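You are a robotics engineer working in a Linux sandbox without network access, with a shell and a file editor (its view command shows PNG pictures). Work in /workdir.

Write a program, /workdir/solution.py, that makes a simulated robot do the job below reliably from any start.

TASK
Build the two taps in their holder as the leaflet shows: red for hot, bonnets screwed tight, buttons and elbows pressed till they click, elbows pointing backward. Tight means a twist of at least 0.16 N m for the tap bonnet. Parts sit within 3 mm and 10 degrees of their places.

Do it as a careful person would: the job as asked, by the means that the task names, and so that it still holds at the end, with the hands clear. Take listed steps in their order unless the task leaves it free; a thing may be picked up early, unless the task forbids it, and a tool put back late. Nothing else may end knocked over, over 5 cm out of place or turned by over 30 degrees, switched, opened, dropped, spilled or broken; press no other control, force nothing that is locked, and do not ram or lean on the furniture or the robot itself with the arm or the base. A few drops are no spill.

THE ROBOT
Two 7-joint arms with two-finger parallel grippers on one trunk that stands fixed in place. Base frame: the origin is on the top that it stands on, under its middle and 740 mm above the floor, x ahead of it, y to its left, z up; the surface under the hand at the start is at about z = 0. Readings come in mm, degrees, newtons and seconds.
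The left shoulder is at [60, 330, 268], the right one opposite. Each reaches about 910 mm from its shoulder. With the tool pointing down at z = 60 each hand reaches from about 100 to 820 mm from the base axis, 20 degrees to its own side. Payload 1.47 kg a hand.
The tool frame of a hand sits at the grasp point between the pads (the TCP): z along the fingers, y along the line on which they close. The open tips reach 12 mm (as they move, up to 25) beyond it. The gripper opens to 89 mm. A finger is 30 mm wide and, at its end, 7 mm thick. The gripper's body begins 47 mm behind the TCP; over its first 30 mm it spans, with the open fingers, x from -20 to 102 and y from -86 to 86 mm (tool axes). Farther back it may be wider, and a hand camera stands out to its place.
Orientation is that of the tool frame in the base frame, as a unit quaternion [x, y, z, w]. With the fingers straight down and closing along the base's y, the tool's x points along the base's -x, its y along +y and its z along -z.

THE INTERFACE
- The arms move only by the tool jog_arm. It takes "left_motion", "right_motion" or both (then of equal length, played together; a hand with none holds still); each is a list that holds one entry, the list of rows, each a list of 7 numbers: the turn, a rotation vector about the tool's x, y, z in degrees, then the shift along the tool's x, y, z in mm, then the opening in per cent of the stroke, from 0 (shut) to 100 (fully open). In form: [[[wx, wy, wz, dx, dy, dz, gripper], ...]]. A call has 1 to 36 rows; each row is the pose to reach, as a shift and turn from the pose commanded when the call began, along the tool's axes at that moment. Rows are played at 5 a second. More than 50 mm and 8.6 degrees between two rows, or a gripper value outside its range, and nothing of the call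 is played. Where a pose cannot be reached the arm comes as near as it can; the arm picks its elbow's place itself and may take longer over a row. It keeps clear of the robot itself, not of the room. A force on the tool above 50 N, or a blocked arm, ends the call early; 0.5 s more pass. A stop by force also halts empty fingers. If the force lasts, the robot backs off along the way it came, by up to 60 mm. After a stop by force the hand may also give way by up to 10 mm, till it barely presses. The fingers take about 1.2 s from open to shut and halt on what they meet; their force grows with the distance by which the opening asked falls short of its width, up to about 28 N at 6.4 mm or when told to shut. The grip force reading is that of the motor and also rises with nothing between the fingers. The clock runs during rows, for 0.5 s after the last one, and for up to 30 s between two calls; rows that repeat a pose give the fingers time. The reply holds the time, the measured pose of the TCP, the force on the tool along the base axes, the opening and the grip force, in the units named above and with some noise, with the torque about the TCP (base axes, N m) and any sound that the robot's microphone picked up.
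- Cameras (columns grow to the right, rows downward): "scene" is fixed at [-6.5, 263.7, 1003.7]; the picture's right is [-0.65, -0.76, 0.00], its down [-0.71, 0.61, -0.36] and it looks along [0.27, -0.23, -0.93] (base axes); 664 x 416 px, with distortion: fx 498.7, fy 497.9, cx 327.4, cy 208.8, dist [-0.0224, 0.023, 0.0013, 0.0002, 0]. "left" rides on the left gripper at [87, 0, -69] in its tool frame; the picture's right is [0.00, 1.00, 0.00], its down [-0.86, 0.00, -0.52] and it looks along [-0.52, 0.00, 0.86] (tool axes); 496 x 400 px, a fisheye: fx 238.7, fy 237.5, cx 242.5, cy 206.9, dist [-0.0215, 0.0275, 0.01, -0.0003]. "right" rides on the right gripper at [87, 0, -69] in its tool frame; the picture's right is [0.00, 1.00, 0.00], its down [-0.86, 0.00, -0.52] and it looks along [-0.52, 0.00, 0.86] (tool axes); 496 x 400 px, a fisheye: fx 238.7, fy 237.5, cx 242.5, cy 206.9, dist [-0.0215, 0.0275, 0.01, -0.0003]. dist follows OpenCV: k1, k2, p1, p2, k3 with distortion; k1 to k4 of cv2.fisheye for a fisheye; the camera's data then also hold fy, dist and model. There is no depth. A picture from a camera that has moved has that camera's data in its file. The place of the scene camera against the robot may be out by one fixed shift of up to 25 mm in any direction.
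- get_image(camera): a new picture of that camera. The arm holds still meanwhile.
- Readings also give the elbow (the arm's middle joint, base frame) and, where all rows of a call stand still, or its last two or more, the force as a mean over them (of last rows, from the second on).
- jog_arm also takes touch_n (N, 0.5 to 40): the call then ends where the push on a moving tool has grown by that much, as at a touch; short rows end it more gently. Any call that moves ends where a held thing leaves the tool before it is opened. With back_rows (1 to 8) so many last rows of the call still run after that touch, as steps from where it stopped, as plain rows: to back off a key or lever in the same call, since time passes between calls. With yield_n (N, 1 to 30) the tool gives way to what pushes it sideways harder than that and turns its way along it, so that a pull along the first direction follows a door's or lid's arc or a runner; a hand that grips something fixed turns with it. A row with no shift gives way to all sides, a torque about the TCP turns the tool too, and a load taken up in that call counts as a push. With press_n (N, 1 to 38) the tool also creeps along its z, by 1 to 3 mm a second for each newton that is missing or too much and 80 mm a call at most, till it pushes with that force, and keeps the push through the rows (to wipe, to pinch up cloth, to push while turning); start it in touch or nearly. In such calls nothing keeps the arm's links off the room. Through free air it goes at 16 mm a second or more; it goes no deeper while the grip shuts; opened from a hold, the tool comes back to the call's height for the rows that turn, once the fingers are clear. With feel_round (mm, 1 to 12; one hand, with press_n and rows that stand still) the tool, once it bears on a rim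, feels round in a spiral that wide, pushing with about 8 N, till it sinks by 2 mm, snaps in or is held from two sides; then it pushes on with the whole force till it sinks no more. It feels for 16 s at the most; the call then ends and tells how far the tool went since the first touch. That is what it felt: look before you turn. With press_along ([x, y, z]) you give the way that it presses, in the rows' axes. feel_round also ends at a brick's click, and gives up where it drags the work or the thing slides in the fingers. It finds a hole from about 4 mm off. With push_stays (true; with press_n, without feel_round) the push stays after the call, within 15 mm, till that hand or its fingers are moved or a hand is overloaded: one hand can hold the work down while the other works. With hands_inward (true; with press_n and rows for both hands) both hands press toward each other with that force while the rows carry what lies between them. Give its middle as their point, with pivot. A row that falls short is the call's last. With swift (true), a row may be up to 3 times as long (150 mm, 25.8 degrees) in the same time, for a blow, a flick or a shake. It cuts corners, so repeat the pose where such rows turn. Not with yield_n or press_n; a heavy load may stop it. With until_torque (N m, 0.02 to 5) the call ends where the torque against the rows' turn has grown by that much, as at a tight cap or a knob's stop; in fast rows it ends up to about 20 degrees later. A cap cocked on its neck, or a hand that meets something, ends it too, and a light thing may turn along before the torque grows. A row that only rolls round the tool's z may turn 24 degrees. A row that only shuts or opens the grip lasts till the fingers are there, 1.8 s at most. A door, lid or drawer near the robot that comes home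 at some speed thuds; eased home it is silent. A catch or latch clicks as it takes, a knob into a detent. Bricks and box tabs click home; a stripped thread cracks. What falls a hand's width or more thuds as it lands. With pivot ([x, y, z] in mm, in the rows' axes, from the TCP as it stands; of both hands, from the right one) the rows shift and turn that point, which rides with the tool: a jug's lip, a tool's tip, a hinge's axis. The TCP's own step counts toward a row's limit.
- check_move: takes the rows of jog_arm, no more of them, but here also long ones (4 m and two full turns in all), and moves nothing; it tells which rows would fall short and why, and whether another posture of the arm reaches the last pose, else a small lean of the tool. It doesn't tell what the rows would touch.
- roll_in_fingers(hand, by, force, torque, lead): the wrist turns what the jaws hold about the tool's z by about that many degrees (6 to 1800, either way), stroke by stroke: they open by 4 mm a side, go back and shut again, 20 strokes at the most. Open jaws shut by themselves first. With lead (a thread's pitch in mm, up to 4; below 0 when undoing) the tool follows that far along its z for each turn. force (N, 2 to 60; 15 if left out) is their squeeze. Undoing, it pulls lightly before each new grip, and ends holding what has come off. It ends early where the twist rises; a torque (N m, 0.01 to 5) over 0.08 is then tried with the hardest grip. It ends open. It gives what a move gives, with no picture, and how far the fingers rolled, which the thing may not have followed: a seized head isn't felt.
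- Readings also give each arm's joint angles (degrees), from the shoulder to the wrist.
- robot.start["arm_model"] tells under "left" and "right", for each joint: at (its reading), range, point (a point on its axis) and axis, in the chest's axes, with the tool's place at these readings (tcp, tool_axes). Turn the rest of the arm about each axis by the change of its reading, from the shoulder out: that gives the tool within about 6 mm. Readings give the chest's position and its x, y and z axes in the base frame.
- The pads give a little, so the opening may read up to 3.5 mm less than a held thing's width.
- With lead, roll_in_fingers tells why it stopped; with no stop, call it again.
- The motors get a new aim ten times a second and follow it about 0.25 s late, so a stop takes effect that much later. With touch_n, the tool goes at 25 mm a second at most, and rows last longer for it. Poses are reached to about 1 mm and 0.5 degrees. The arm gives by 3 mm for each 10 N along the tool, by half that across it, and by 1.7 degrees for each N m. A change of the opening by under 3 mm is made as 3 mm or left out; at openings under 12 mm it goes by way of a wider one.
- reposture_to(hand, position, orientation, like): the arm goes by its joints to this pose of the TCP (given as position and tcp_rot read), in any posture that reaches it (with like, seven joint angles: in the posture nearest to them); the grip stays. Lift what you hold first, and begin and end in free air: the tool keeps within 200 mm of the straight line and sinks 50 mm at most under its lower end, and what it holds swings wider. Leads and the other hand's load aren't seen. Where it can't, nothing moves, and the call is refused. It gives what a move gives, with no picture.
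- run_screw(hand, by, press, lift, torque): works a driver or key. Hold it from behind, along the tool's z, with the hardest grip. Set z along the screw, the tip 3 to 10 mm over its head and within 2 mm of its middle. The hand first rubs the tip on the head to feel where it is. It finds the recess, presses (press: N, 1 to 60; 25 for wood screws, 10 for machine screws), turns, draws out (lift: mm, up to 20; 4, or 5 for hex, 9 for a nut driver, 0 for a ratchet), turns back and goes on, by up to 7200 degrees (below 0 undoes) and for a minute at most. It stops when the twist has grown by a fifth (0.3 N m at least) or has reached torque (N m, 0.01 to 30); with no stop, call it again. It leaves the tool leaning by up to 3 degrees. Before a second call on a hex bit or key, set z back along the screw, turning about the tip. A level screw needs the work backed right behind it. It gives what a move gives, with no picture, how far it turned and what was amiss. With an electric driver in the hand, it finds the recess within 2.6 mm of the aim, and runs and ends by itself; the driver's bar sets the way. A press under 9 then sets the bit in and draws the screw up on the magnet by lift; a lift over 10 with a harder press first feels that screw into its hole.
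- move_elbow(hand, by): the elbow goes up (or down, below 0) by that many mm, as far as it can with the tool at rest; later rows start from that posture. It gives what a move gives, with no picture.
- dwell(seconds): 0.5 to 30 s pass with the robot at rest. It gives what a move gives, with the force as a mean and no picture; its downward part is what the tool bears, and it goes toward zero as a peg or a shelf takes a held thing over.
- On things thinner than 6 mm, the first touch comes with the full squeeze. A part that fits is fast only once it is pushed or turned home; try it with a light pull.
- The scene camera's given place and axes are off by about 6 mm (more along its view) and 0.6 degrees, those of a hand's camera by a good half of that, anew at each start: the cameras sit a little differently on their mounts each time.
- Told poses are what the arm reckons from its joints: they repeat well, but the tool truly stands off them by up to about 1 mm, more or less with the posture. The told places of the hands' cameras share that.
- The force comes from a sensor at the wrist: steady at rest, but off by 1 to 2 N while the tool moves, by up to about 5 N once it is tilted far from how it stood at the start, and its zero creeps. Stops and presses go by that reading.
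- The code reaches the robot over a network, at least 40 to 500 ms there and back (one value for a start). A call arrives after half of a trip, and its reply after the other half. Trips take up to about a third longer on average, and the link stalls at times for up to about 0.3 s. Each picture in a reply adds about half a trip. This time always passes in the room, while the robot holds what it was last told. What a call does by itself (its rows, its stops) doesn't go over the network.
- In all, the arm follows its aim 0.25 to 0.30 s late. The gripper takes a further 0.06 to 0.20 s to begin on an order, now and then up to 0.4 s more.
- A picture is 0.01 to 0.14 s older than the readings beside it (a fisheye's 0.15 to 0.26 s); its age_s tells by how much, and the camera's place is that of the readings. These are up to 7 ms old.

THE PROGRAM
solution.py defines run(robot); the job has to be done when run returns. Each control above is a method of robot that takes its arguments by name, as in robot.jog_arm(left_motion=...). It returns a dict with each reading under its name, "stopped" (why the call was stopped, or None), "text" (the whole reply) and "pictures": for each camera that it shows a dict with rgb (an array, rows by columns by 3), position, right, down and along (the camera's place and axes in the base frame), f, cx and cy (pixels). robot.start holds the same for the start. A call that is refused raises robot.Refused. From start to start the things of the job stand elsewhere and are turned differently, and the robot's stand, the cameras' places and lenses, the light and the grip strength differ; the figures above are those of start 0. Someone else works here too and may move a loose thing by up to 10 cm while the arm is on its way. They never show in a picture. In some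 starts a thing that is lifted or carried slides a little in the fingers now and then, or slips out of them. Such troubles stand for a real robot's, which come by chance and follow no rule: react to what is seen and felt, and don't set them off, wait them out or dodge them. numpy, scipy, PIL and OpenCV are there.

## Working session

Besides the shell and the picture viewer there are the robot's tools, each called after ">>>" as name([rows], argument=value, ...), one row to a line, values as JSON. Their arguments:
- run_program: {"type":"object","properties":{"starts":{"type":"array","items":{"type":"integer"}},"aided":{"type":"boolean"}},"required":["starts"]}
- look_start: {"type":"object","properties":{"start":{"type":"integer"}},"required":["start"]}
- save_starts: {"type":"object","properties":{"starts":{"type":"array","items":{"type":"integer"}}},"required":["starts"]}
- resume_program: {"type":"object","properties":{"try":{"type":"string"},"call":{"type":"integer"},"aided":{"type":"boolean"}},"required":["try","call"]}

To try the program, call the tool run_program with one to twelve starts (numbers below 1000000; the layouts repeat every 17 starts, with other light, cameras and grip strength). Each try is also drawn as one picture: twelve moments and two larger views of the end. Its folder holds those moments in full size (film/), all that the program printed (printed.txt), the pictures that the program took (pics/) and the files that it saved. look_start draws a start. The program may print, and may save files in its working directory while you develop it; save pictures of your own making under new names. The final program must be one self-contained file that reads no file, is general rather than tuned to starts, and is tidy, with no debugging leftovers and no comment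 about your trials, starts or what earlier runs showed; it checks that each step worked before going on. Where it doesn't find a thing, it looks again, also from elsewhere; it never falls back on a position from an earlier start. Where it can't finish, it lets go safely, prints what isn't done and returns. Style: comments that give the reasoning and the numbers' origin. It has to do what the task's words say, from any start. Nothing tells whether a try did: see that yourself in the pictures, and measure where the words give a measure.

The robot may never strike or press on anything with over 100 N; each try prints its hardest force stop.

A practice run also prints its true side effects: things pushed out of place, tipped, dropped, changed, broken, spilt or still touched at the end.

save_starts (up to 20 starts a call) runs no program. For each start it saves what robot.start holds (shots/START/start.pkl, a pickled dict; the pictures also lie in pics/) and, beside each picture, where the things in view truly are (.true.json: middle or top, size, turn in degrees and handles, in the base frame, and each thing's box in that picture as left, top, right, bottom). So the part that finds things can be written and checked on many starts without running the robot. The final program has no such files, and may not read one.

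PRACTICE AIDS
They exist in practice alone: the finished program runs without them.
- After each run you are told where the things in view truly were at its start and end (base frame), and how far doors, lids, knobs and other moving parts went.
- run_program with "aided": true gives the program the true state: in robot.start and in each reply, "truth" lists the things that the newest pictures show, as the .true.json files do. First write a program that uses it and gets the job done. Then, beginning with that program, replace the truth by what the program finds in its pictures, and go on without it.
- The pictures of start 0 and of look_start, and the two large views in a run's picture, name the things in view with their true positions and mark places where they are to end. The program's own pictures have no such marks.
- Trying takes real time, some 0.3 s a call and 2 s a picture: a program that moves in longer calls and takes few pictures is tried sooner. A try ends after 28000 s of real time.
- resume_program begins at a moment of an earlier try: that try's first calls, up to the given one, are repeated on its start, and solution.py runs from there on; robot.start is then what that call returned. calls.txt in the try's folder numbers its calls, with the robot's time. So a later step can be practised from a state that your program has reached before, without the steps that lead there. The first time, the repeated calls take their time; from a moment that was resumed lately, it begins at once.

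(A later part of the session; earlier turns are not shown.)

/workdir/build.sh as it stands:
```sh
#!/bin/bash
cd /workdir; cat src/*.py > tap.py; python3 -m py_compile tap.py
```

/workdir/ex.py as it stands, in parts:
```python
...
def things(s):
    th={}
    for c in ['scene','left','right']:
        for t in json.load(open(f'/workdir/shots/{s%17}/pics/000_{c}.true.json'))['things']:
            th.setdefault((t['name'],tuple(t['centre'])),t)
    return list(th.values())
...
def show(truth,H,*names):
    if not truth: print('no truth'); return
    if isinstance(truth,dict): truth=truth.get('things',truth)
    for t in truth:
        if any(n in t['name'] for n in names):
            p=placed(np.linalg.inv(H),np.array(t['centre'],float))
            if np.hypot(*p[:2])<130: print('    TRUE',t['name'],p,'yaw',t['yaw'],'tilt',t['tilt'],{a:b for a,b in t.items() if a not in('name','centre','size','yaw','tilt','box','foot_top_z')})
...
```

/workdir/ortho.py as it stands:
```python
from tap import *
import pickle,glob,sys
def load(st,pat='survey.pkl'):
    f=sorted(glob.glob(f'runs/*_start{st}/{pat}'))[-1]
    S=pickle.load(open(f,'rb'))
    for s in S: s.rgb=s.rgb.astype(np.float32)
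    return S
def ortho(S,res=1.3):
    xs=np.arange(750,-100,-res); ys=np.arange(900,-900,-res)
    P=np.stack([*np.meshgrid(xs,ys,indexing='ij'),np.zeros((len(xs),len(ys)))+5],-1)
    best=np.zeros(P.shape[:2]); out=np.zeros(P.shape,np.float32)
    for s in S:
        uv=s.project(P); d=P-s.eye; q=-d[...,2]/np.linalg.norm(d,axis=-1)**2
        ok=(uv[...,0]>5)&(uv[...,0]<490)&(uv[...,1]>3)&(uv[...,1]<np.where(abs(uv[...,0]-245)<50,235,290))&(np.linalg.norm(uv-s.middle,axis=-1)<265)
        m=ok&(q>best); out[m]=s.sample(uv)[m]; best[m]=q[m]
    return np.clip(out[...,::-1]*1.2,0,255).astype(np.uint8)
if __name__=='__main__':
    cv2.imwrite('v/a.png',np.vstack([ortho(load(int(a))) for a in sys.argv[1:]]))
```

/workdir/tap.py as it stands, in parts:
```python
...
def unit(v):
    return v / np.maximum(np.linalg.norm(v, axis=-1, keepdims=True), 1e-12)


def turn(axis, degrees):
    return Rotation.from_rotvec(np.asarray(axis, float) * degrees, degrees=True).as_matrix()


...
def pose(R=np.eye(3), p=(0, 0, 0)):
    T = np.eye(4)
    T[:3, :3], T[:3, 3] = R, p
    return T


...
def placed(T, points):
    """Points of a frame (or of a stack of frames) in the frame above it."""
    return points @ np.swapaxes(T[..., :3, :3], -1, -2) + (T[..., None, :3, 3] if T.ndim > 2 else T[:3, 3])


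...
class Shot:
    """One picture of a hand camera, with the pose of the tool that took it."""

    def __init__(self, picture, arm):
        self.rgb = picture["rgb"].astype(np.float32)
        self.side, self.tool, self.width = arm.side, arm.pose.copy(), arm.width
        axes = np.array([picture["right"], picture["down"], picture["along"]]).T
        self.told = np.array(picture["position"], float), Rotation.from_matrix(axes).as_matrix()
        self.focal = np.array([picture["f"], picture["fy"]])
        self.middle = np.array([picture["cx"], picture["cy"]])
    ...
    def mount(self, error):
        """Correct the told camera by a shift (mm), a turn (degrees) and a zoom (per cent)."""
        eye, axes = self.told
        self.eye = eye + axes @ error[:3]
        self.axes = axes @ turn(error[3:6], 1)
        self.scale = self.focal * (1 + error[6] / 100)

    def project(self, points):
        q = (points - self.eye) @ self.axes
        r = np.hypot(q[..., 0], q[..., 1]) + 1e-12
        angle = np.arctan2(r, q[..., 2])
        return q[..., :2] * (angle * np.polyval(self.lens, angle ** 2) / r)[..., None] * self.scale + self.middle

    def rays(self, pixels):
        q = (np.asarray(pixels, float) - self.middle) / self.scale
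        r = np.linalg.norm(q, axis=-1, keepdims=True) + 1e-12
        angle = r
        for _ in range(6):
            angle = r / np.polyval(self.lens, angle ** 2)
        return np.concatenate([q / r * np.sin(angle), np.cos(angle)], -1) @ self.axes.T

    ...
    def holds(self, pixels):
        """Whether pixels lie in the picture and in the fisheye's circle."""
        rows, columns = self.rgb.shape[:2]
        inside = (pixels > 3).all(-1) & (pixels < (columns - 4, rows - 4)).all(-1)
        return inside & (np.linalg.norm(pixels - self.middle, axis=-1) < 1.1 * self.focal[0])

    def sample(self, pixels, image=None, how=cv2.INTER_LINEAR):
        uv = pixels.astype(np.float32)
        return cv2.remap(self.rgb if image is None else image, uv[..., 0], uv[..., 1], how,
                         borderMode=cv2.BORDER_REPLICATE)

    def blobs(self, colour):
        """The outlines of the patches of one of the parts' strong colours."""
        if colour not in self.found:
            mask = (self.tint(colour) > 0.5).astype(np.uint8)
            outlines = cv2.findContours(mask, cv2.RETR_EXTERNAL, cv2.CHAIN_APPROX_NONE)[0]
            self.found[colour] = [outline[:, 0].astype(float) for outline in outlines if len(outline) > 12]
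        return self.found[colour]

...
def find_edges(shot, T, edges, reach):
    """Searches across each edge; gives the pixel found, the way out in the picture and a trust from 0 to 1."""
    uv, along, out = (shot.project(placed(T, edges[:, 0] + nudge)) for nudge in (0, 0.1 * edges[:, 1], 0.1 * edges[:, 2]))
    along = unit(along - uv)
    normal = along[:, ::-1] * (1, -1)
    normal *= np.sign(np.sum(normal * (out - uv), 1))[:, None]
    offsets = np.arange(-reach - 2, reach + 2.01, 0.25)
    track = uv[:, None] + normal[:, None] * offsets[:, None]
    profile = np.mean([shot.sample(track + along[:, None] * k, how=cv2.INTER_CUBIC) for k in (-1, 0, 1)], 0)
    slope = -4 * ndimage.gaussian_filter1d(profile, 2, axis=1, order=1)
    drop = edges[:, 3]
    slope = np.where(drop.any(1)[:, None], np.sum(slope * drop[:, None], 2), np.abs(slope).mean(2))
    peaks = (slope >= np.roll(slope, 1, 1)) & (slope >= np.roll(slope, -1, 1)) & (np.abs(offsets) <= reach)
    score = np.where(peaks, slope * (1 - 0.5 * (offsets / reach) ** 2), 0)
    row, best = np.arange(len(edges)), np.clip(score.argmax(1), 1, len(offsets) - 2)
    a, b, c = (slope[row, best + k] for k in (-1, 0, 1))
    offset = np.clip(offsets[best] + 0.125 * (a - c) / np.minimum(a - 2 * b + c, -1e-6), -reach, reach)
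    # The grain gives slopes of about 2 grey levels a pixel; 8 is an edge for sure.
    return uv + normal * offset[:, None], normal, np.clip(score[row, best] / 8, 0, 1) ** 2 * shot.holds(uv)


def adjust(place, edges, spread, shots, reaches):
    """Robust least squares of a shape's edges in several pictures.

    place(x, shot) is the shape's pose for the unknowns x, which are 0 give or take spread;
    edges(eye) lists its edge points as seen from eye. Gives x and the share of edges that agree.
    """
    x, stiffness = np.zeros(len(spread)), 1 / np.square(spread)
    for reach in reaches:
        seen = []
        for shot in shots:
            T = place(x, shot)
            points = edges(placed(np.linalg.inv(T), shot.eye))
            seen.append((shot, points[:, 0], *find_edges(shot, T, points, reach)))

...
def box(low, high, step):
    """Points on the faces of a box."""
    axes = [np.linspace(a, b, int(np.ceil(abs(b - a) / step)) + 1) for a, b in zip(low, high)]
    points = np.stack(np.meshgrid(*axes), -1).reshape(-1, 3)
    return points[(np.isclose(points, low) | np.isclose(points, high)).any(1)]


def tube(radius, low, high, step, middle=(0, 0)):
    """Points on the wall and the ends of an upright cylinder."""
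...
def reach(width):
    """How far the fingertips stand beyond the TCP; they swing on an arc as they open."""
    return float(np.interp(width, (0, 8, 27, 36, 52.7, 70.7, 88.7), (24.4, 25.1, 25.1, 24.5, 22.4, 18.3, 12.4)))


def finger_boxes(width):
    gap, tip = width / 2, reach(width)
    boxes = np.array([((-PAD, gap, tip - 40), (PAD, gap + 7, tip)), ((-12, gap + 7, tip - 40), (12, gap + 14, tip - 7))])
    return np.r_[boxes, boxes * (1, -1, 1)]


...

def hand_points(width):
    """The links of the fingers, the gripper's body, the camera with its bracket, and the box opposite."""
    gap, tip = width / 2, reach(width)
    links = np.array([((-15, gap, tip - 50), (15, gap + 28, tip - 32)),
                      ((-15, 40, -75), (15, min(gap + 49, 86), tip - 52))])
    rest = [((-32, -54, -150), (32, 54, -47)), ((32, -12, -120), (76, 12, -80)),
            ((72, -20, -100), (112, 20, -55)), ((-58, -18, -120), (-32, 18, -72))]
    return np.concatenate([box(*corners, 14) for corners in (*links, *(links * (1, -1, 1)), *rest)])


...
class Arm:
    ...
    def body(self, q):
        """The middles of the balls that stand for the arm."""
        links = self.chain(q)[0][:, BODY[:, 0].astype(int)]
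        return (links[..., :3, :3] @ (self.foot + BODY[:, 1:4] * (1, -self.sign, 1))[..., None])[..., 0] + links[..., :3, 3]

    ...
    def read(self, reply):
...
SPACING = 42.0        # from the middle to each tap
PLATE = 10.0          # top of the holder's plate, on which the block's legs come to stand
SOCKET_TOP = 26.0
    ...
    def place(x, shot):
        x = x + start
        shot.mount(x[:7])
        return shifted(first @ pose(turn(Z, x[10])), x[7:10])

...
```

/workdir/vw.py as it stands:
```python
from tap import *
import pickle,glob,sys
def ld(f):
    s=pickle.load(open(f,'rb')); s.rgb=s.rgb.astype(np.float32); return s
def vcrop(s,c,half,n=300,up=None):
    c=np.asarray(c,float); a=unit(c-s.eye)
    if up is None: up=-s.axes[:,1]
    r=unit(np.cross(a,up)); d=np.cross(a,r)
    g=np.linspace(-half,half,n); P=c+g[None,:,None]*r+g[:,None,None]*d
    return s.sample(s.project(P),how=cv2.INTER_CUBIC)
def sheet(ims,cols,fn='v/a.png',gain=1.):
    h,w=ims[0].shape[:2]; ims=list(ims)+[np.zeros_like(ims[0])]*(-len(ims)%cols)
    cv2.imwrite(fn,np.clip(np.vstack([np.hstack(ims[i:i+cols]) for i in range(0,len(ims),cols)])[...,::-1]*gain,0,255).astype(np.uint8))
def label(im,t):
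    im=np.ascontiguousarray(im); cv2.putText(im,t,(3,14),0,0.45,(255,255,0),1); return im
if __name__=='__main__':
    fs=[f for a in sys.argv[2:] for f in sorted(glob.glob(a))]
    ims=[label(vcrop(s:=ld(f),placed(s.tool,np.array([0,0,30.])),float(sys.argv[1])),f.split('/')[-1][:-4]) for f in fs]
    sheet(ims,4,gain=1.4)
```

View /workdir/v/a.png

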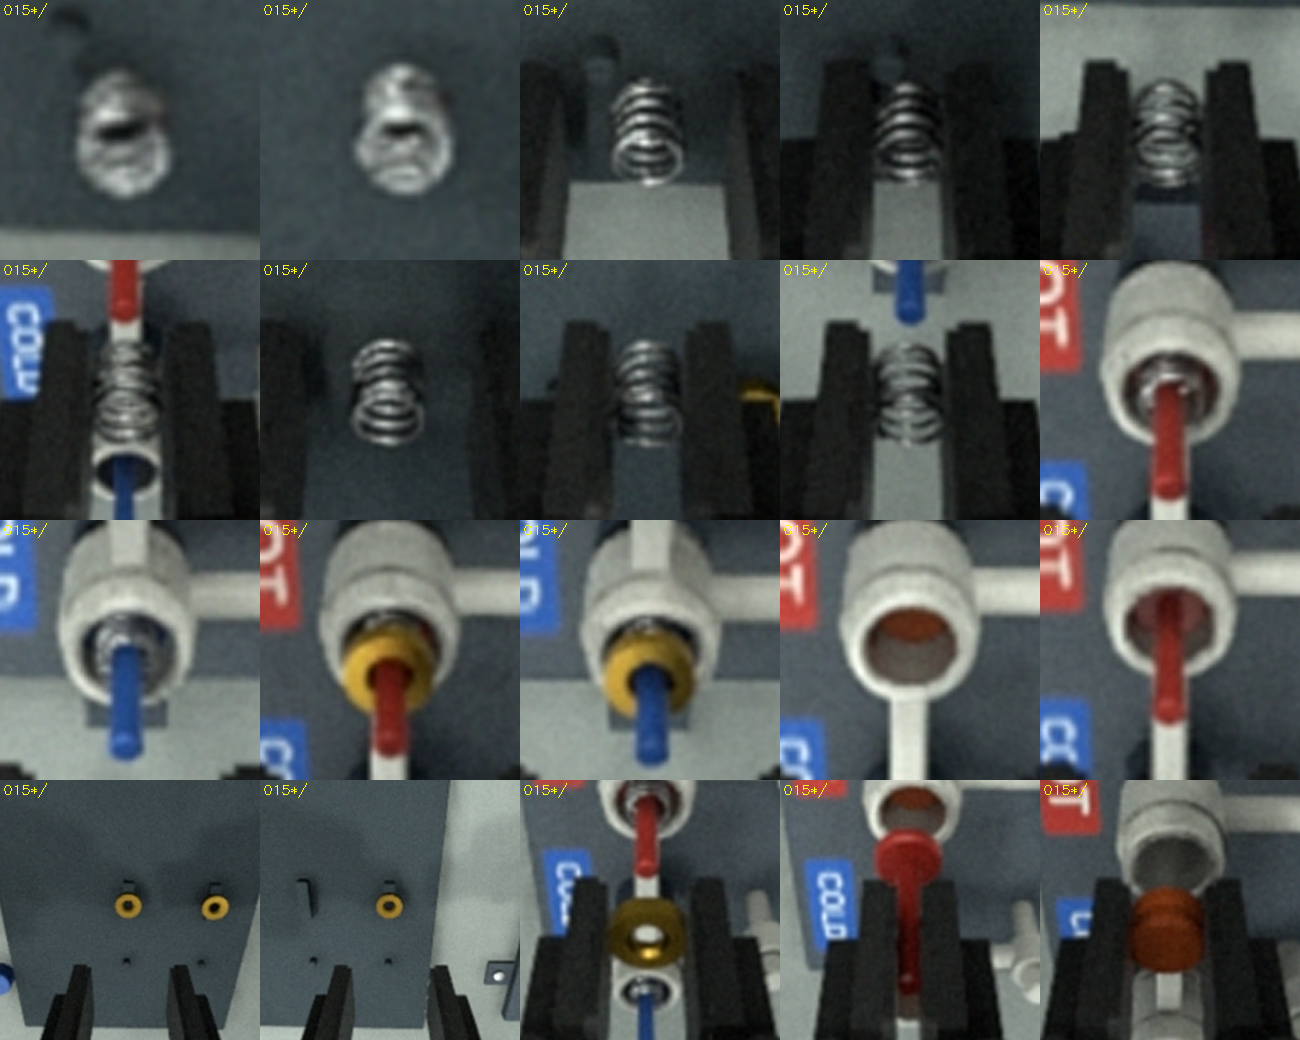

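```bash
cd /workdir
python3 - <<'E'
import re
s=open('/workdir/src/20_camera.py').read()
s=s.replace('''    def sample(self, pixels,''','''    def sees(self, points):
        """Whether points lie in the picture and are not hidden by the hand's own fingers."""
        seen = self.holds(self.project(points))
        inward = np.linalg.inv(self.tool)
        eye = placed(inward, self.eye)
        ray = placed(inward, points) - eye + 1e-9
        for corners in (*finger_boxes(self.width), *link_boxes(self.width)):
            a, b = ((corner - eye) / ray for corner in corners)
            seen &= np.minimum(a, b).max(-1) > np.minimum(np.maximum(a, b).min(-1), 0.99)
        return seen

    def sample(self, pixels,''')
open('/workdir/src/20_camera.py','w').write(s)
s=open('/workdir/src/25_hand.py').read()
s=s.replace('''def hand_points(width):
    """The links of the fingers, the gripper's body, the camera with its bracket, and the box opposite."""
    gap, tip = width / 2, reach(width)
    links = np.array([((-15, gap, tip - 50), (15, gap + 28, tip - 32)),
                      ((-15, 40, -75), (15, min(gap + 49, 86), tip - 52))])
    rest = [((-32, -54, -150), (32, 54, -47)), ((32, -12, -120), (76, 12, -80)),
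            ((72, -20, -100), (112, 20, -55)), ((-58, -18, -120), (-32, 18, -72))]
    return np.concatenate([box(*corners, 14) for corners in (*links, *(links * (1, -1, 1)), *rest)])
''','''def link_boxes(width):
    """The links that carry the fingers, and the gripper's body."""
    gap, tip = width / 2, reach(width)
    links = np.array([((-15, gap, tip - 50), (15, gap + 28, tip - 32)),
                      ((-15, 40, -75), (15, min(gap + 49, 86), tip - 52))])
    return np.r_[links, links * (1, -1, 1), [((-32, -54, -150), (32, 54, -47))]]


def hand_points(width):
    """The hand behind the fingers, with the camera, its bracket and the box opposite."""
    rest = [((32, -12, -120), (76, 12, -80)), ((72, -20, -100), (112, 20, -55)), ((-58, -18, -120), (-32, 18, -72))]
    return np.concatenate([box(*corners, 14) for corners in (*link_boxes(width), *rest)])
''')
open('/workdir/src/25_hand.py','w').write(s)
E
./build.sh; cat > t1.py <<'E'
from tap import *
import ortho,vw,glob
S=ortho.load(111)[3:4]+[vw.ld(glob.glob('runs/015*/%s_*'%k)[0]) for k in ('36','16','25')]
ims=[]
for s in S:
    uv=np.stack(np.meshgrid(np.arange(496.),np.arange(400.)),-1)
    m=s.sees(s.eye+300*s.rays(uv)); im=s.rgb.copy()*1.6; im[~m]+=(50,0,0); ims.append(im)
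vw.sheet(ims,2)
E
python3 t1.py
```

```text
(no output)
```

View /workdir/v/a.png

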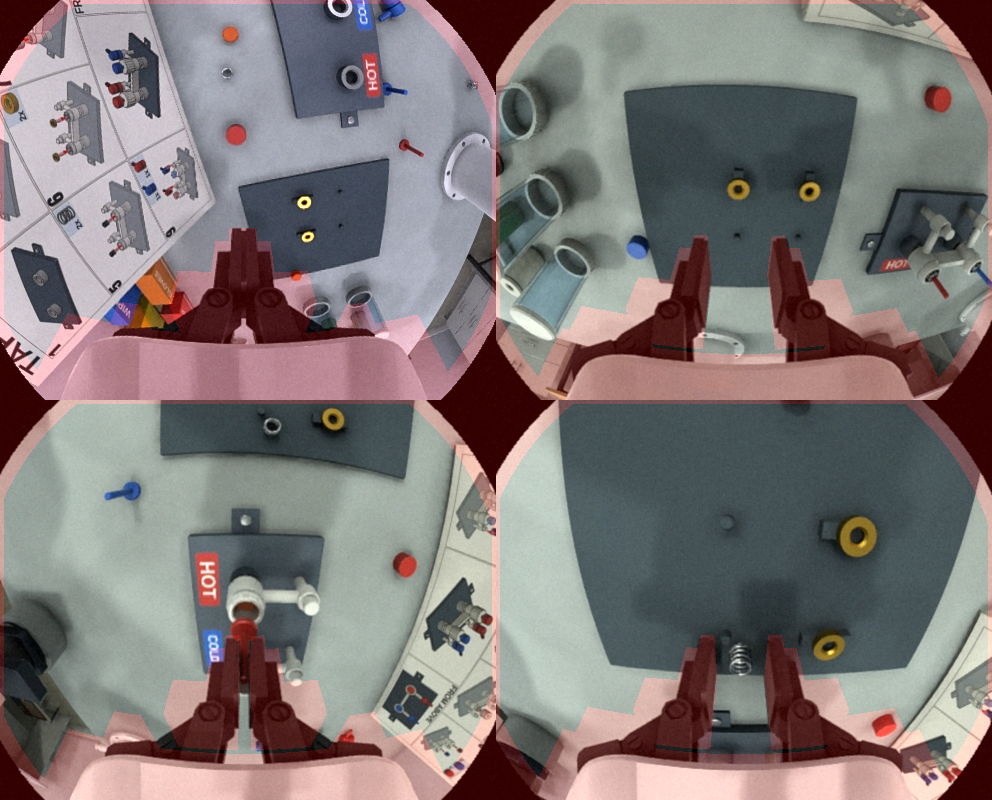

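```bash
cd /workdir; cat > src/55_clutter.py <<'E'

# ---------------------------------------------------------------- what else stands on the bench

def clutter_in(shots):
    """Points on the edges of whatever stands higher than 35 mm.

    Each picture is cast on one level after another. An edge lies on the level where the other
    pictures show an edge of the same direction at the same place.
    """
    cell, corner, size = 2.5, np.array([-150, -900]), (720, 360)
    levels = np.arange(0, 181, 4.0)
    focal, half = 110, 140
    square = np.stack(np.meshgrid(*[np.arange(-half, half + 1.0)] * 2, indexing="ij"), -1) / focal
    views = []
    for shot in shots:
        # The picture as a plain camera that looks straight down would give it, rows along x, columns along y.
        points = shot.eye + 300 * np.dstack([square, -np.ones(square.shape[:2])])
        light = shot.sample(shot.project(points), cv2.GaussianBlur(shot.light(), (0, 0), 1.2))
        slope = np.dstack(np.gradient(light))
        seen = ndimage.binary_erosion(shot.sees(points), iterations=3)
        slope *= seen[..., None] / np.sqrt(np.sum(slope ** 2, 2, keepdims=True) + 0.03 ** 2)
        views.append((shot.eye, np.dstack([slope, np.sum(slope ** 2, 2), seen]).astype(np.float32)))
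    agreement = []
    for z in levels:
        total = np.zeros((*size[::-1], 4), np.float32)
        for eye, view in views:
            if eye[2] > z + 40:
                zoom = (eye[2] - z) / focal / cell
                x, y = (eye[:2] - corner) / cell - zoom * half
                total += cv2.warpAffine(view, np.array([[zoom, 0, y], [0, zoom, x]]), size)
        count = total[..., 3]
        # The mean product of two pictures' slopes; few pictures count for less.
        pairs = (np.sum(total[..., :2] ** 2, 2) - total[..., 2]) / (count * (count - 1) + 6)
        agreement.append(cv2.GaussianBlur(pairs, (0, 0), 1.0))
    agreement, found = np.array(agreement), []
    for index, (eye, view) in enumerate(views):
        rays = eye[:2] + square[view[..., 2] > 0.5][:, None] * (eye[2] - levels)[:, None]
        i, j = np.moveaxis(np.rint((rays - corner) / cell).astype(int), -1, 0)
        along = agreement[np.arange(len(levels)), i.clip(0, size[1] - 1), j.clip(0, size[0] - 1)]
        best, row = along.argmax(1), np.arange(len(along))
        rival = np.where(np.abs(levels - levels[best, None]) > 20, along, 0).max(1)
        sure = (along[row, best] > np.maximum(0.12, 1.5 * rival)) & (levels[best] > 35) & (i[row, best] < size[1])
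        found.append(np.c_[rays[row, best], levels[best], np.full(len(row), index)][sure])
    found = np.concatenate(found)
    # A point stands only where at least three pictures put it.
    voxels = np.unique(np.c_[np.rint(found[:, :3] / 8), found[:, 3]], axis=0)[:, :3]
    voxels, votes = np.unique(voxels, axis=0, return_counts=True)
    return voxels[votes >= 3] * 8
E
python3 - <<'E'
s=open('/workdir/src/20_camera.py').read()
s=s.replace('''    def blobs(self, colour):''','''    def light(self):
        """The logarithm of the brightness, in which an edge is as strong in shadow as in light."""
        return np.log(self.rgb.mean(2) + 25)

    def blobs(self, colour):''')
open('/workdir/src/20_camera.py','w').write(s)
E
./build.sh; cat > t1.py <<'E'
from tap import *
import ortho,vw,glob,time,sys
out=[]
for st in map(int,sys.argv[1:]):
    S=ortho.load(st); t=time.time(); P=clutter_in(S); print(len(S),time.time()-t,len(P))
    im=np.ascontiguousarray(ortho.ortho(S,2.6))
    for p in P[np.argsort(P[:,2])]:
        c=cv2.applyColorMap(np.uint8([[min(255,(p[2]-30)*255/150)]]),cv2.COLORMAP_JET)[0,0]
        cv2.circle(im,(int((900-p[1])/2.6),int((750-p[0])/2.6)),1,tuple(map(int,c)),-1)
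    out.append(im[...,::-1])
vw.sheet(out,2)
E
python3 t1.py 111 112 113 114 115 116
```

```text
31 6.786600351333618 1538
33 6.679250001907349 1949
33 6.146267890930176 1649
34 7.3545472621917725 1881
33 7.11028790473938 1532
33 7.51806640625 1589
```

View /workdir/v/a.png

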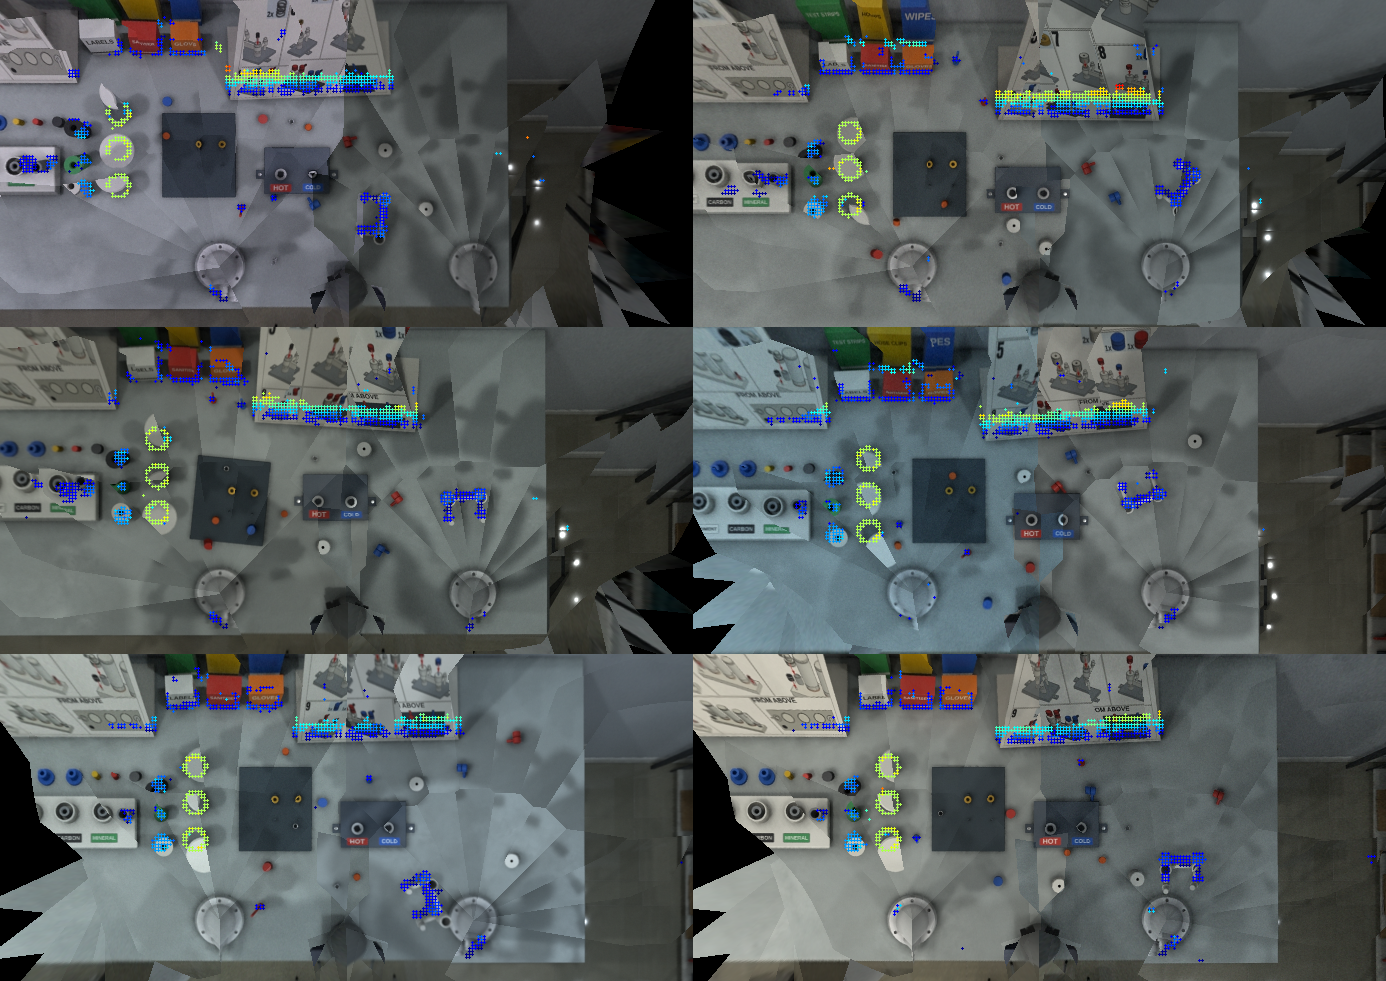

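```bash
cd /workdir; cat > src/40_parts.py <<'E'

# ---------------------------------------------------------------- the parts
#
# All sizes are in mm and were measured in close pictures. The holder's frame lies on the bench midway
# between its sockets, with x pointing backward (away from the labels) and y towards HOT. A part's frame
# lies in the middle of its lower end, with z pointing up when the part is fitted.

SIDES = {"red": 1, "blue": -1}
SPACING = 42.0        # from the middle to each tap
POST = 50.0           # from a tap back to the post that takes its elbow
BOARD = 6.0           # top of the parts board
RAIL = 13.0           # top of the two short rails on it, where the washers lie
PLATE = 10.0          # top of the holder's plate, on which the block's legs come to stand
SOCKET_TOP = 26.0


def rod(radius, low, high, x=0.0, y=0.0):
    """An upright cylinder: its two ends and its radius."""
    return np.array([x, y, low], float), np.array([x, y, high], float), radius


def across(axis):
    """Two unit vectors square to an axis and to each other."""
    first = unit(np.cross(axis, Y if abs(axis[1]) < 0.9 else X))
    return np.array([first, np.cross(axis, first)])


class Shape:
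    """A part as a set of cylinders, with the mouths of its bores and the turns in which it comes to rest."""

    def __init__(self, rods, rests, bores=(), coils=0):
        self.rods, self.coils = rods, coils
        self.cloud = np.concatenate([placed(pose(np.c_[across(unit(b - a)).T, unit(b - a)], a),
                                            tube(radius, 0, np.linalg.norm(b - a), 1.0)) for a, b, radius in rods])
        self.middle, self.height = self.cloud.mean(0), self.cloud[:, 2].max()
        self.rests = [pose(R, -(R @ self.middle) * (1, 1, 0) - (self.cloud @ R[2]).min() * Z) for R in rests]
        self.round = all(not a[:2].any() and not b[:2].any() for a, b, _ in rods)
        self.radius = max(radius for _, _, radius in rods)
        rims = []
        for a, b, radius in rods:
            axis = unit(b - a)
            for share in np.linspace(0, 1, max(coils, 2)):
                rims.append(self.rim(a + share * (b - a), axis, radius, 1, 2 * share - 1))
        self.rims = np.concatenate(rims)
        self.mouths = [self.rim(np.array(middle, float), Z, radius, -1, way) for middle, radius, way in bores]

    @staticmethod
    def rim(middle, axis, radius, outward, upward):
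        angle = np.linspace(0, 2 * np.pi, int(2.5 * radius) + 6, endpoint=False)
        out = np.c_[np.cos(angle), np.sin(angle)] @ across(axis)
        return np.stack([middle + radius * out, np.cross(axis, out), outward * out + upward * axis], 1)

    def edges(self, eyes, outline):
        """For each eye, the edge points (place, direction, way out) and which of them show.

        Within a part of one strong colour only the outline shows; on a white one the rims do as well.
        """
        edges = [np.broadcast_to(rim, (len(eyes), *rim.shape)) for rim in (self.rims, *(() if outline else self.mouths))]
        for a, b, radius in () if self.coils else self.rods:
            axis, count = unit(b - a), int(np.linalg.norm(b - a) / 2.5) + 1
            away = eyes - a - np.outer((eyes - a) @ axis, axis)
            near = np.minimum(radius / (np.linalg.norm(away, axis=1, keepdims=True) + 1e-9), 1)
            for way in (1, -1):
                out = (near * unit(away) + way * np.sqrt(1 - near ** 2) * np.cross(axis, unit(away)))[:, None]
                points = a + (b - a) * (np.arange(count)[:, None] + 0.5) / count + radius * out
                edges.append(np.stack(np.broadcast_arrays(points, axis, out), 2))
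        edges = np.concatenate(edges, 1)
        ray = edges[:, :, 0] + 0.3 * edges[:, :, 2] - eyes[:, None]
        shows = np.ones(ray.shape[:2], bool)
        for a, b, radius in () if self.coils else self.rods:
            # The stretch of each ray between the cylinder's ends, and the stretch within its wall.
            axis, length = unit(b - a), np.linalg.norm(b - a)
            start, rise = ((eyes - a) @ axis)[:, None], ray @ axis + 1e-9
            ends = np.sort([-start / rise, (length - start) / rise], 0)
            flat, offset = ray @ across(axis).T, ((eyes - a) @ across(axis).T)[:, None]
            square = np.sum(flat ** 2, 2) + 1e-9
            nearest = -np.sum(flat * offset, 2) / square
            half = np.sqrt(np.maximum(nearest ** 2 - (np.sum(offset ** 2, 2) - radius ** 2) / square, 0))
            enter, leave = np.maximum(ends[0], nearest - half), np.minimum(ends[1], nearest + half)
            shows &= (enter >= leave) if outline else (enter >= np.minimum(leave, 1))
        return edges, shows


UPRIGHT, LYING, UPSIDE_DOWN = np.eye(3), turn(Y, 90), turn(Y, 180)
TAPS = [np.array([0, side * SPACING, 0]) for side in SIDES.values()]
SHAPES = {
    "seal": Shape([rod(9, 0, 12)], [UPRIGHT, LYING]),
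    # A plunger lies on the edge of its disc and the end of its stem.
    "plunger": Shape([rod(8.5, 0, 5), rod(3, 5, 46)], [UPRIGHT, turn(Y, 97.5)]),
    "spring": Shape([rod(6, 0.5, 13.5)], [UPRIGHT, LYING], coils=5),
    "washer": Shape([rod(9, 0, 5)], [UPRIGHT, LYING]),
    "bonnet": Shape([rod(17.3, 0, 23.3)], [UPRIGHT, LYING, UPSIDE_DOWN], [((0, 0, 24), 3.5, 1), ((0, 0, 0), 12.5, -1)]),
    "button": Shape([rod(12, 0, 14)], [UPRIGHT, LYING]),
    # An elbow's nozzle points along its x; it lies on its socket and the nozzle's end, either way round.
    "elbow": Shape([rod(10.5, 0, 13), rod(9, 13, 27), (20 * Z, 20 * Z + 26.5 * X, 4.5)],
                   [LYING @ turn(Z, 76), LYING @ turn(Z, -76), UPRIGHT]),
    "chamber": Shape([rod(14.3, 18, 44), rod(12.5, 44, 56)], [UPRIGHT], [((0, 0, 56), 9.65, 1)]),
}
E
./build.sh; cat > t1.py <<'E'
from tap import *
import ex,vw,glob,pickle
old=pickle.load(open('runs/007_start2/shots.pkl','rb'))
print(len(old),[type(x) for x in old[0]], old[33][2].keys())
old=pickle.load(open('runs/004_start2/shots.pkl','rb'))
print(len(old),[o[0] for o in old],[type(x) for x in old[0]])
print(pickle.load(open('mount2.pkl','rb')))
E
python3 t1.py
```

```text
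42 [<class 'str'>, <class 'str'>, <class 'dict'>, <class 'numpy.ndarray'>, <class 'numpy.ndarray'>, <class 'numpy.ndarray'>, <class 'int'>, <class 'int'>] dict_keys(['position', 'right', 'down', 'along', 'f', 'cx', 'cy', 'fy', 'dist', 'model', 'age_s', 'rgb'])
37 ['holder', 'holder', 'holder', 'holder', 'holder', 'washer', 'washer', 'washer', 'spring', 'spring', 'seal', 'seal', 'button', 'button', 'springlying', 'springlying', 'plunger', 'plunger', 'plunger', 'block', 'block', 'block', 'block', 'block', 'block', 'block', 'block', 'bonnet', 'bonnet', 'bonnet', 'elbow', 'elbow', 'elbow', 'elbow', 'elbow', 'elbow', 'elbow'] [<class 'str'>, <class 'str'>, <class 'dict'>, <class 'numpy.ndarray'>, <class 'numpy.ndarray'>, <class 'numpy.ndarray'>, <class 'int'>, <class 'int'>]
{'left': array([ -0.38,   5.24,   3.15,  -0.03,  -0.18,  -0.18, 297.3 ,  31.53,   0.03,  41.94,  26.47,  14.09, -34.03,  27.03,   9.92,  41.95,  10.8 ]), 'right': array([ -6.02,  -0.73,  -8.07,   0.01,  -0.33,   0.21, 298.05,  30.51,   0.08,  42.07,  25.25,  14.09, -34.17,  27.11,   9.94,  42.1 ,   9.45])}
```

```bash
cd /workdir; cat > src/20_camera.py <<'E'
# ---------------------------------------------------------------- pictures

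CAMERA = np.array([87.0, 0.0, -69.0])   # the hand camera in the tool frame

# The range of hues (degrees) and the least saturation of each strong colour.
HUES = {"red": (-25, 11, 0.36), "orange": (11, 31, 0.42), "brass": (31, 62, 0.42), "blue": (195, 245, 0.42)}
# The mix of red, green and blue that drops from each colour to anything grey, black or white.
DROPS = {"red": (1, -0.6, -0.4), "orange": (1, -0.2, -0.8), "brass": (0.6, 0.4, -1), "blue": (-0.8, -0.2, 1)}
BRIGHT = np.ones(3) / 3
WHOLE = np.s_[:, :]


class Shot:
    """One picture of a hand camera, with the pose of the tool that took it."""

    def __init__(self, picture, arm):
        self.rgb = picture["rgb"].astype(np.float32)
        self.side, self.tool, self.width = arm.side, arm.pose.copy(), arm.width
        axes = np.array([picture["right"], picture["down"], picture["along"]]).T
        self.told = np.array(picture["position"], float), Rotation.from_matrix(axes).as_matrix()
        self.focal = np.array([picture["f"], picture["fy"]])
        self.middle = np.array([picture["cx"], picture["cy"]])
        self.lens = np.r_[1.0, picture["dist"]][::-1]
        self.mount(arm.mount)
        self.gauge()

    def gauge(self):
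        """Bare bench, smooth and nearly grey, fills most of a picture: it shows the colour cast and the grain."""
        bench = np.s_[:220, 60:-60]
        seen = self.rgb[bench][::4, ::4].reshape(-1, 3) + 1
        self.cast = np.clip(np.median(seen / seen.mean(1, keepdims=True), 0), 0.88, 1.12).astype(np.float32)
        self.grain = float(np.median(np.sum(self.slopes(bench) ** 2, 2))) + 1e-6

    def mount(self, error):
        """Correct the told camera by a shift (mm), a turn (degrees) and a zoom (per cent)."""
        eye, axes = self.told
        self.eye = eye + axes @ error[:3]
        self.axes = axes @ turn(error[3:6], 1)
        self.scale = self.focal * (1 + error[6] / 100)

    def project(self, points):
        q = (points - self.eye) @ self.axes
        r = np.hypot(q[..., 0], q[..., 1]) + 1e-12
        angle = np.arctan2(r, q[..., 2])
        return q[..., :2] * (angle * np.polyval(self.lens, angle ** 2) / r)[..., None] * self.scale + self.middle

    def rays(self, pixels):
        q = (np.asarray(pixels, float) - self.middle) / self.scale
        r = np.linalg.norm(q, axis=-1, keepdims=True) + 1e-12
        angle = r
        for _ in range(6):
            angle = r / np.polyval(self.lens, angle ** 2)
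        return np.concatenate([q / r * np.sin(angle), np.cos(angle)], -1) @ self.axes.T

    def at_height(self, pixels, z):
        ray = self.rays(pixels)
        return self.eye + ray * ((z - self.eye[2]) / np.minimum(ray[..., 2:], -1e-3))

    def holds(self, pixels):
        """Whether pixels lie in the picture and in the fisheye's circle."""
        rows, columns = self.rgb.shape[:2]
        inside = (pixels > 3).all(-1) & (pixels < (columns - 4, rows - 4)).all(-1)
        return inside & (np.linalg.norm(pixels - self.middle, axis=-1) < 1.1 * self.focal[0])

    def sees(self, points):
        """Whether points lie in the picture and are not hidden by the hand itself."""
        seen = self.holds(self.project(points))
        inward = np.linalg.inv(self.tool)
        eye = placed(inward, self.eye)
        ray = np.moveaxis(placed(inward, points) - eye + 1e-9, -1, 0)
        for corners in (*finger_boxes(self.width), *link_boxes(self.width)):
            a, b = ([(corner[k] - eye[k]) / ray[k] for k in range(3)] for corner in corners)
            seen &= np.minimum(a, b).max(0) > np.minimum(np.maximum(a, b).min(0), 0.99)
        return seen

    def trace(self, edges):
        """For edge points in the base frame: their pixels, and the ways along and out of the edge there."""
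        uv, along, out = (self.project(edges[:, 0] + nudge) for nudge in (0, 0.1 * edges[:, 1], 0.1 * edges[:, 2]))
        along = unit(along - uv)
        normal = along[:, ::-1] * (1, -1)
        return uv, along, normal * np.sign(np.sum(normal * (out - uv), 1))[:, None]

    def sample(self, pixels, image=None, how=cv2.INTER_LINEAR):
        uv = pixels.astype(np.float32)
        return cv2.remap(self.rgb if image is None else image, uv[..., 0], uv[..., 1], how,
                         borderMode=cv2.BORDER_REPLICATE)

    def light(self, window=WHOLE):
        """The logarithm of the brightness, in which an edge is as strong in shadow as in light."""
        return np.log(self.rgb[window].mean(2) + 25)

    def slopes(self, window=WHOLE):
        return np.dstack(np.gradient(cv2.GaussianBlur(self.light(window), (0, 0), 0.8))[::-1])

    def texture(self, blur, window=WHOLE):
        """The squared slopes round each pixel: two numbers for their direction, at twice its angle, and their sum."""
        u, v = np.moveaxis(self.slopes(window), 2, 0)
        return cv2.GaussianBlur(np.dstack([u * u - v * v, 2 * u * v, u * u + v * v]), (0, 0), blur)

    def tints(self, colours, window=WHOLE):
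        """From 0 to 1, how surely each pixel has each of the colours, whatever the light on it."""
        smooth = cv2.GaussianBlur(self.rgb[window], (0, 0), 0.7) / self.cast
        hue, saturation, value = np.moveaxis(cv2.cvtColor(smooth, cv2.COLOR_RGB2HSV), 2, 0)
        strength = saturation * value / (value + 8)
        return np.dstack([((hue - low) % 360 < high - low) * np.clip((strength - least) / 0.2 + 0.5, 0, 1)
                          for low, high, least in map(HUES.get, colours)])

    def blobs(self, colour):
        """The outlines of the patches of one of the strong colours."""
        mask = (self.tints([colour])[..., 0] > 0.5).astype(np.uint8)
        outlines = cv2.findContours(mask, cv2.RETR_EXTERNAL, cv2.CHAIN_APPROX_NONE)[0]
        return [outline[:, 0].astype(float) for outline in outlines if len(outline) > 12]


# ---------------------------------------------------------------- fitting shapes to edges
#
# An edge point is four vectors: its place, the edge's direction, the way out of the shape, and the
# mix of red, green and blue that drops along that way (all zero: any change counts).

def ring(middle, radius, drop, count=48):
    angle = np.arange(count)[:, None] * 2 * np.pi / count
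    out = X * np.cos(angle) + Y * np.sin(angle)
    return np.stack([middle + radius * out, np.cross(Z, out), out, np.tile(drop, (count, 1))], 1)


def line(a, b, out, drop, count):
    share = (np.arange(count)[:, None] + 1) / (count + 1)
    return np.stack([a + (b - a) * share, *(np.tile(v, (count, 1)) for v in (unit(b - a), out, drop))], 1)


def carried(T, edges):
    """The places and directions of edge points in the frame above T, which may be one frame for each."""
    edges = edges[:, :3] @ np.swapaxes(T[..., :3, :3], -1, -2)
    edges[:, 0] += T[..., :3, 3]
    return edges


def find_edges(shot, T, edges, reach):
    """Searches across each edge; gives the pixel found, the way out in the picture and a trust from 0 to 1."""
    uv, along, normal = shot.trace(carried(T, edges))
    offsets = np.arange(-reach - 2, reach + 2.01, 0.25)
    track = uv[:, None] + normal[:, None] * offsets[:, None]
    profile = np.mean([shot.sample(track + along[:, None] * k, how=cv2.INTER_CUBIC) for k in (-1, 0, 1)], 0)
    slope = -4 * ndimage.gaussian_filter1d(profile, 2, axis=1, order=1)
    drop = edges[:, 3]
    slope = np.where(drop.any(1)[:, None], np.sum(slope * drop[:, None], 2), np.abs(slope).mean(2))
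    peaks = (slope >= np.roll(slope, 1, 1)) & (slope >= np.roll(slope, -1, 1)) & (np.abs(offsets) <= reach)
    score = np.where(peaks, slope * (1 - 0.5 * (offsets / reach) ** 2), 0)
    row, best = np.arange(len(edges)), np.clip(score.argmax(1), 1, len(offsets) - 2)
    a, b, c = (slope[row, best + k] for k in (-1, 0, 1))
    offset = np.clip(offsets[best] + 0.125 * (a - c) / np.minimum(a - 2 * b + c, -1e-6), -reach, reach)
    # The grain gives slopes of about 2 grey levels a pixel; 8 is an edge for sure.
    return uv + normal * offset[:, None], normal, np.clip(score[row, best] / 8, 0, 1) ** 2


def adjust(place, edges, spread, shots, reaches):
    """Robust least squares of a shape's edges in several pictures.

    place(x, shot) is the shape's pose for the unknowns x, which are 0 give or take spread;
    edges(eye) lists its edge points as seen from eye. Gives x and the share of edges that agree.
    """
    x, stiffness = np.zeros(len(spread)), 1 / np.square(spread)
    for reach in reaches:
        seen = []
        for shot in shots:
            T = place(x, shot)
            points = edges(placed(np.linalg.inv(T), shot.eye))
            points = points[shot.sees(placed(T, points[:, 0]))]
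            if len(points):
                seen.append((shot, points[:, 0], *find_edges(shot, T, points, reach)))
        if not seen:
            return x, 0.0

        def misses(x):
            parts = []
            for shot, points, found, normal, _ in seen:
                points = placed(place(x, shot), points)
                parts.append(np.sum((shot.project(points) - found) * normal, 1))
            return np.concatenate(parts)

        trust, miss = np.concatenate([entry[-1] for entry in seen]), misses(x)
        J = np.array([(misses(x + 0.01 * e) - miss) / 0.01 for e in np.eye(len(x))]).T
        step = np.zeros(len(x))
        for k in range(8):
            weight = trust / (1 + ((miss + J @ step) / max(0.4, reach * 0.6 ** k)) ** 2)
            step = -np.linalg.solve(J.T @ (J * weight[:, None]) + np.diag(stiffness), J.T @ (weight * miss) + stiffness * x)
        x = x + step
    return x, float(np.mean((np.abs(misses(x)) < 1) & (trust > 0.25)))

E
cat > ortho.py <<'E'
from tap import *
import pickle,glob,sys
def fix(s):
    s.rgb=s.rgb.astype(np.float32); s.gauge(); return s
def load(st,pat='survey.pkl'):
    f=sorted(glob.glob(f'runs/*_start{st}/{pat}'))[-1]
    return [fix(s) for s in pickle.load(open(f,'rb'))]
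def holder(st):
    return pickle.load(open(sorted(glob.glob(f'runs/*_start{st}/arms.pkl'))[-1],'rb'))['right'][1]
def ortho(S,res=1.3):
    xs=np.arange(750,-100,-res); ys=np.arange(900,-900,-res)
    P=np.stack([*np.meshgrid(xs,ys,indexing='ij'),np.zeros((len(xs),len(ys)))+5],-1)
    best=np.zeros(P.shape[:2]); out=np.zeros(P.shape,np.float32)
    for s in S:
        uv=s.project(P); d=P-s.eye; q=-d[...,2]/np.linalg.norm(d,axis=-1)**2
        ok=(uv[...,0]>5)&(uv[...,0]<490)&(uv[...,1]>3)&(uv[...,1]<np.where(abs(uv[...,0]-245)<50,235,290))&(np.linalg.norm(uv-s.middle,axis=-1)<265)
        m=ok&(q>best); out[m]=s.sample(uv)[m]; best[m]=q[m]
    return np.clip(out[...,::-1]*1.2,0,255).astype(np.uint8)
if __name__=='__main__':
    cv2.imwrite('v/a.png',np.vstack([ortho(load(int(a))) for a in sys.argv[1:]]))
E
sed -i 's/s.rgb=s.rgb.astype(np.float32); return s/s.rgb=s.rgb.astype(np.float32); s.gauge(); return s/' vw.py
./build.sh; cat > t1.py <<'E'
from tap import *
import ortho,vw,glob,time,sys,ex
def maps(shots,xs,ys,levels):
    grid=np.stack(np.meshgrid(xs,ys,[0],indexing='ij'),-1)[:,:,0]
    tot=np.zeros((len(levels),*grid.shape[:2],6),np.float32)
    for s in shots:
        win=tuple(slice(*np.searchsorted(a,e+np.array([-1.2,1.2])*s.eye[2])) for a,e in zip((xs,ys),s.eye))
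        if not grid[win].size: continue
        J=s.texture(3.0*240/s.eye[2])
        spot=(J[...,2]-np.hypot(J[...,0],J[...,1])); spot=spot/(spot+4*s.grain)
        t=s.tints(HUES)
        for k,z in enumerate(levels):
            P=grid[win]+z*Z; uv=s.project(P); d=P-s.eye
            w=s.sees(P)*np.clip(-unit(d)[...,2]-0.6,0,1)
            tot[k][win]+=w[...,None]*np.dstack([s.sample(uv,t),s.sample(uv,spot),np.ones(w.shape)])
    return tot[...,:5]/(tot[...,5:]+0.05),tot[...,5]
out=[]
for st in map(int,sys.argv[1:]):
    S=ortho.load(st); H=ortho.holder(st); t=time.time()
    xs=np.arange(-40,640,2.); ys=np.arange(-490,491,2.)+H[1,3]
    M,W=maps(S,xs,ys,(8,22)); print(time.time()-t)
    for k in (0,):
        col=M[k][...,:4]@np.array([(255,0,0),(255,128,0),(255,255,0),(0,80,255)])
        for im in (col+np.clip(W[k],0,1)[...,None]*40,np.repeat(M[0][...,4:]*400,3,2),np.repeat(M[1][...,4:]*400,3,2)):
            im=np.ascontiguousarray(im[::-1,::-1]).astype(np.float32)
            for th in ex.things(st):
                if th['name']=='spring': cv2.circle(im,(int((ys[-1]-th['centre'][1])/2),int((xs[-1]-th['centre'][0])/2)),10,(0,255,0),1)
            out.append(im)
vw.sheet(out,3)
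E
python3 t1.py 106 111 114 118
```

```text
2.638796806335449
2.6883206367492676
2.5143091678619385
2.5411572456359863
```

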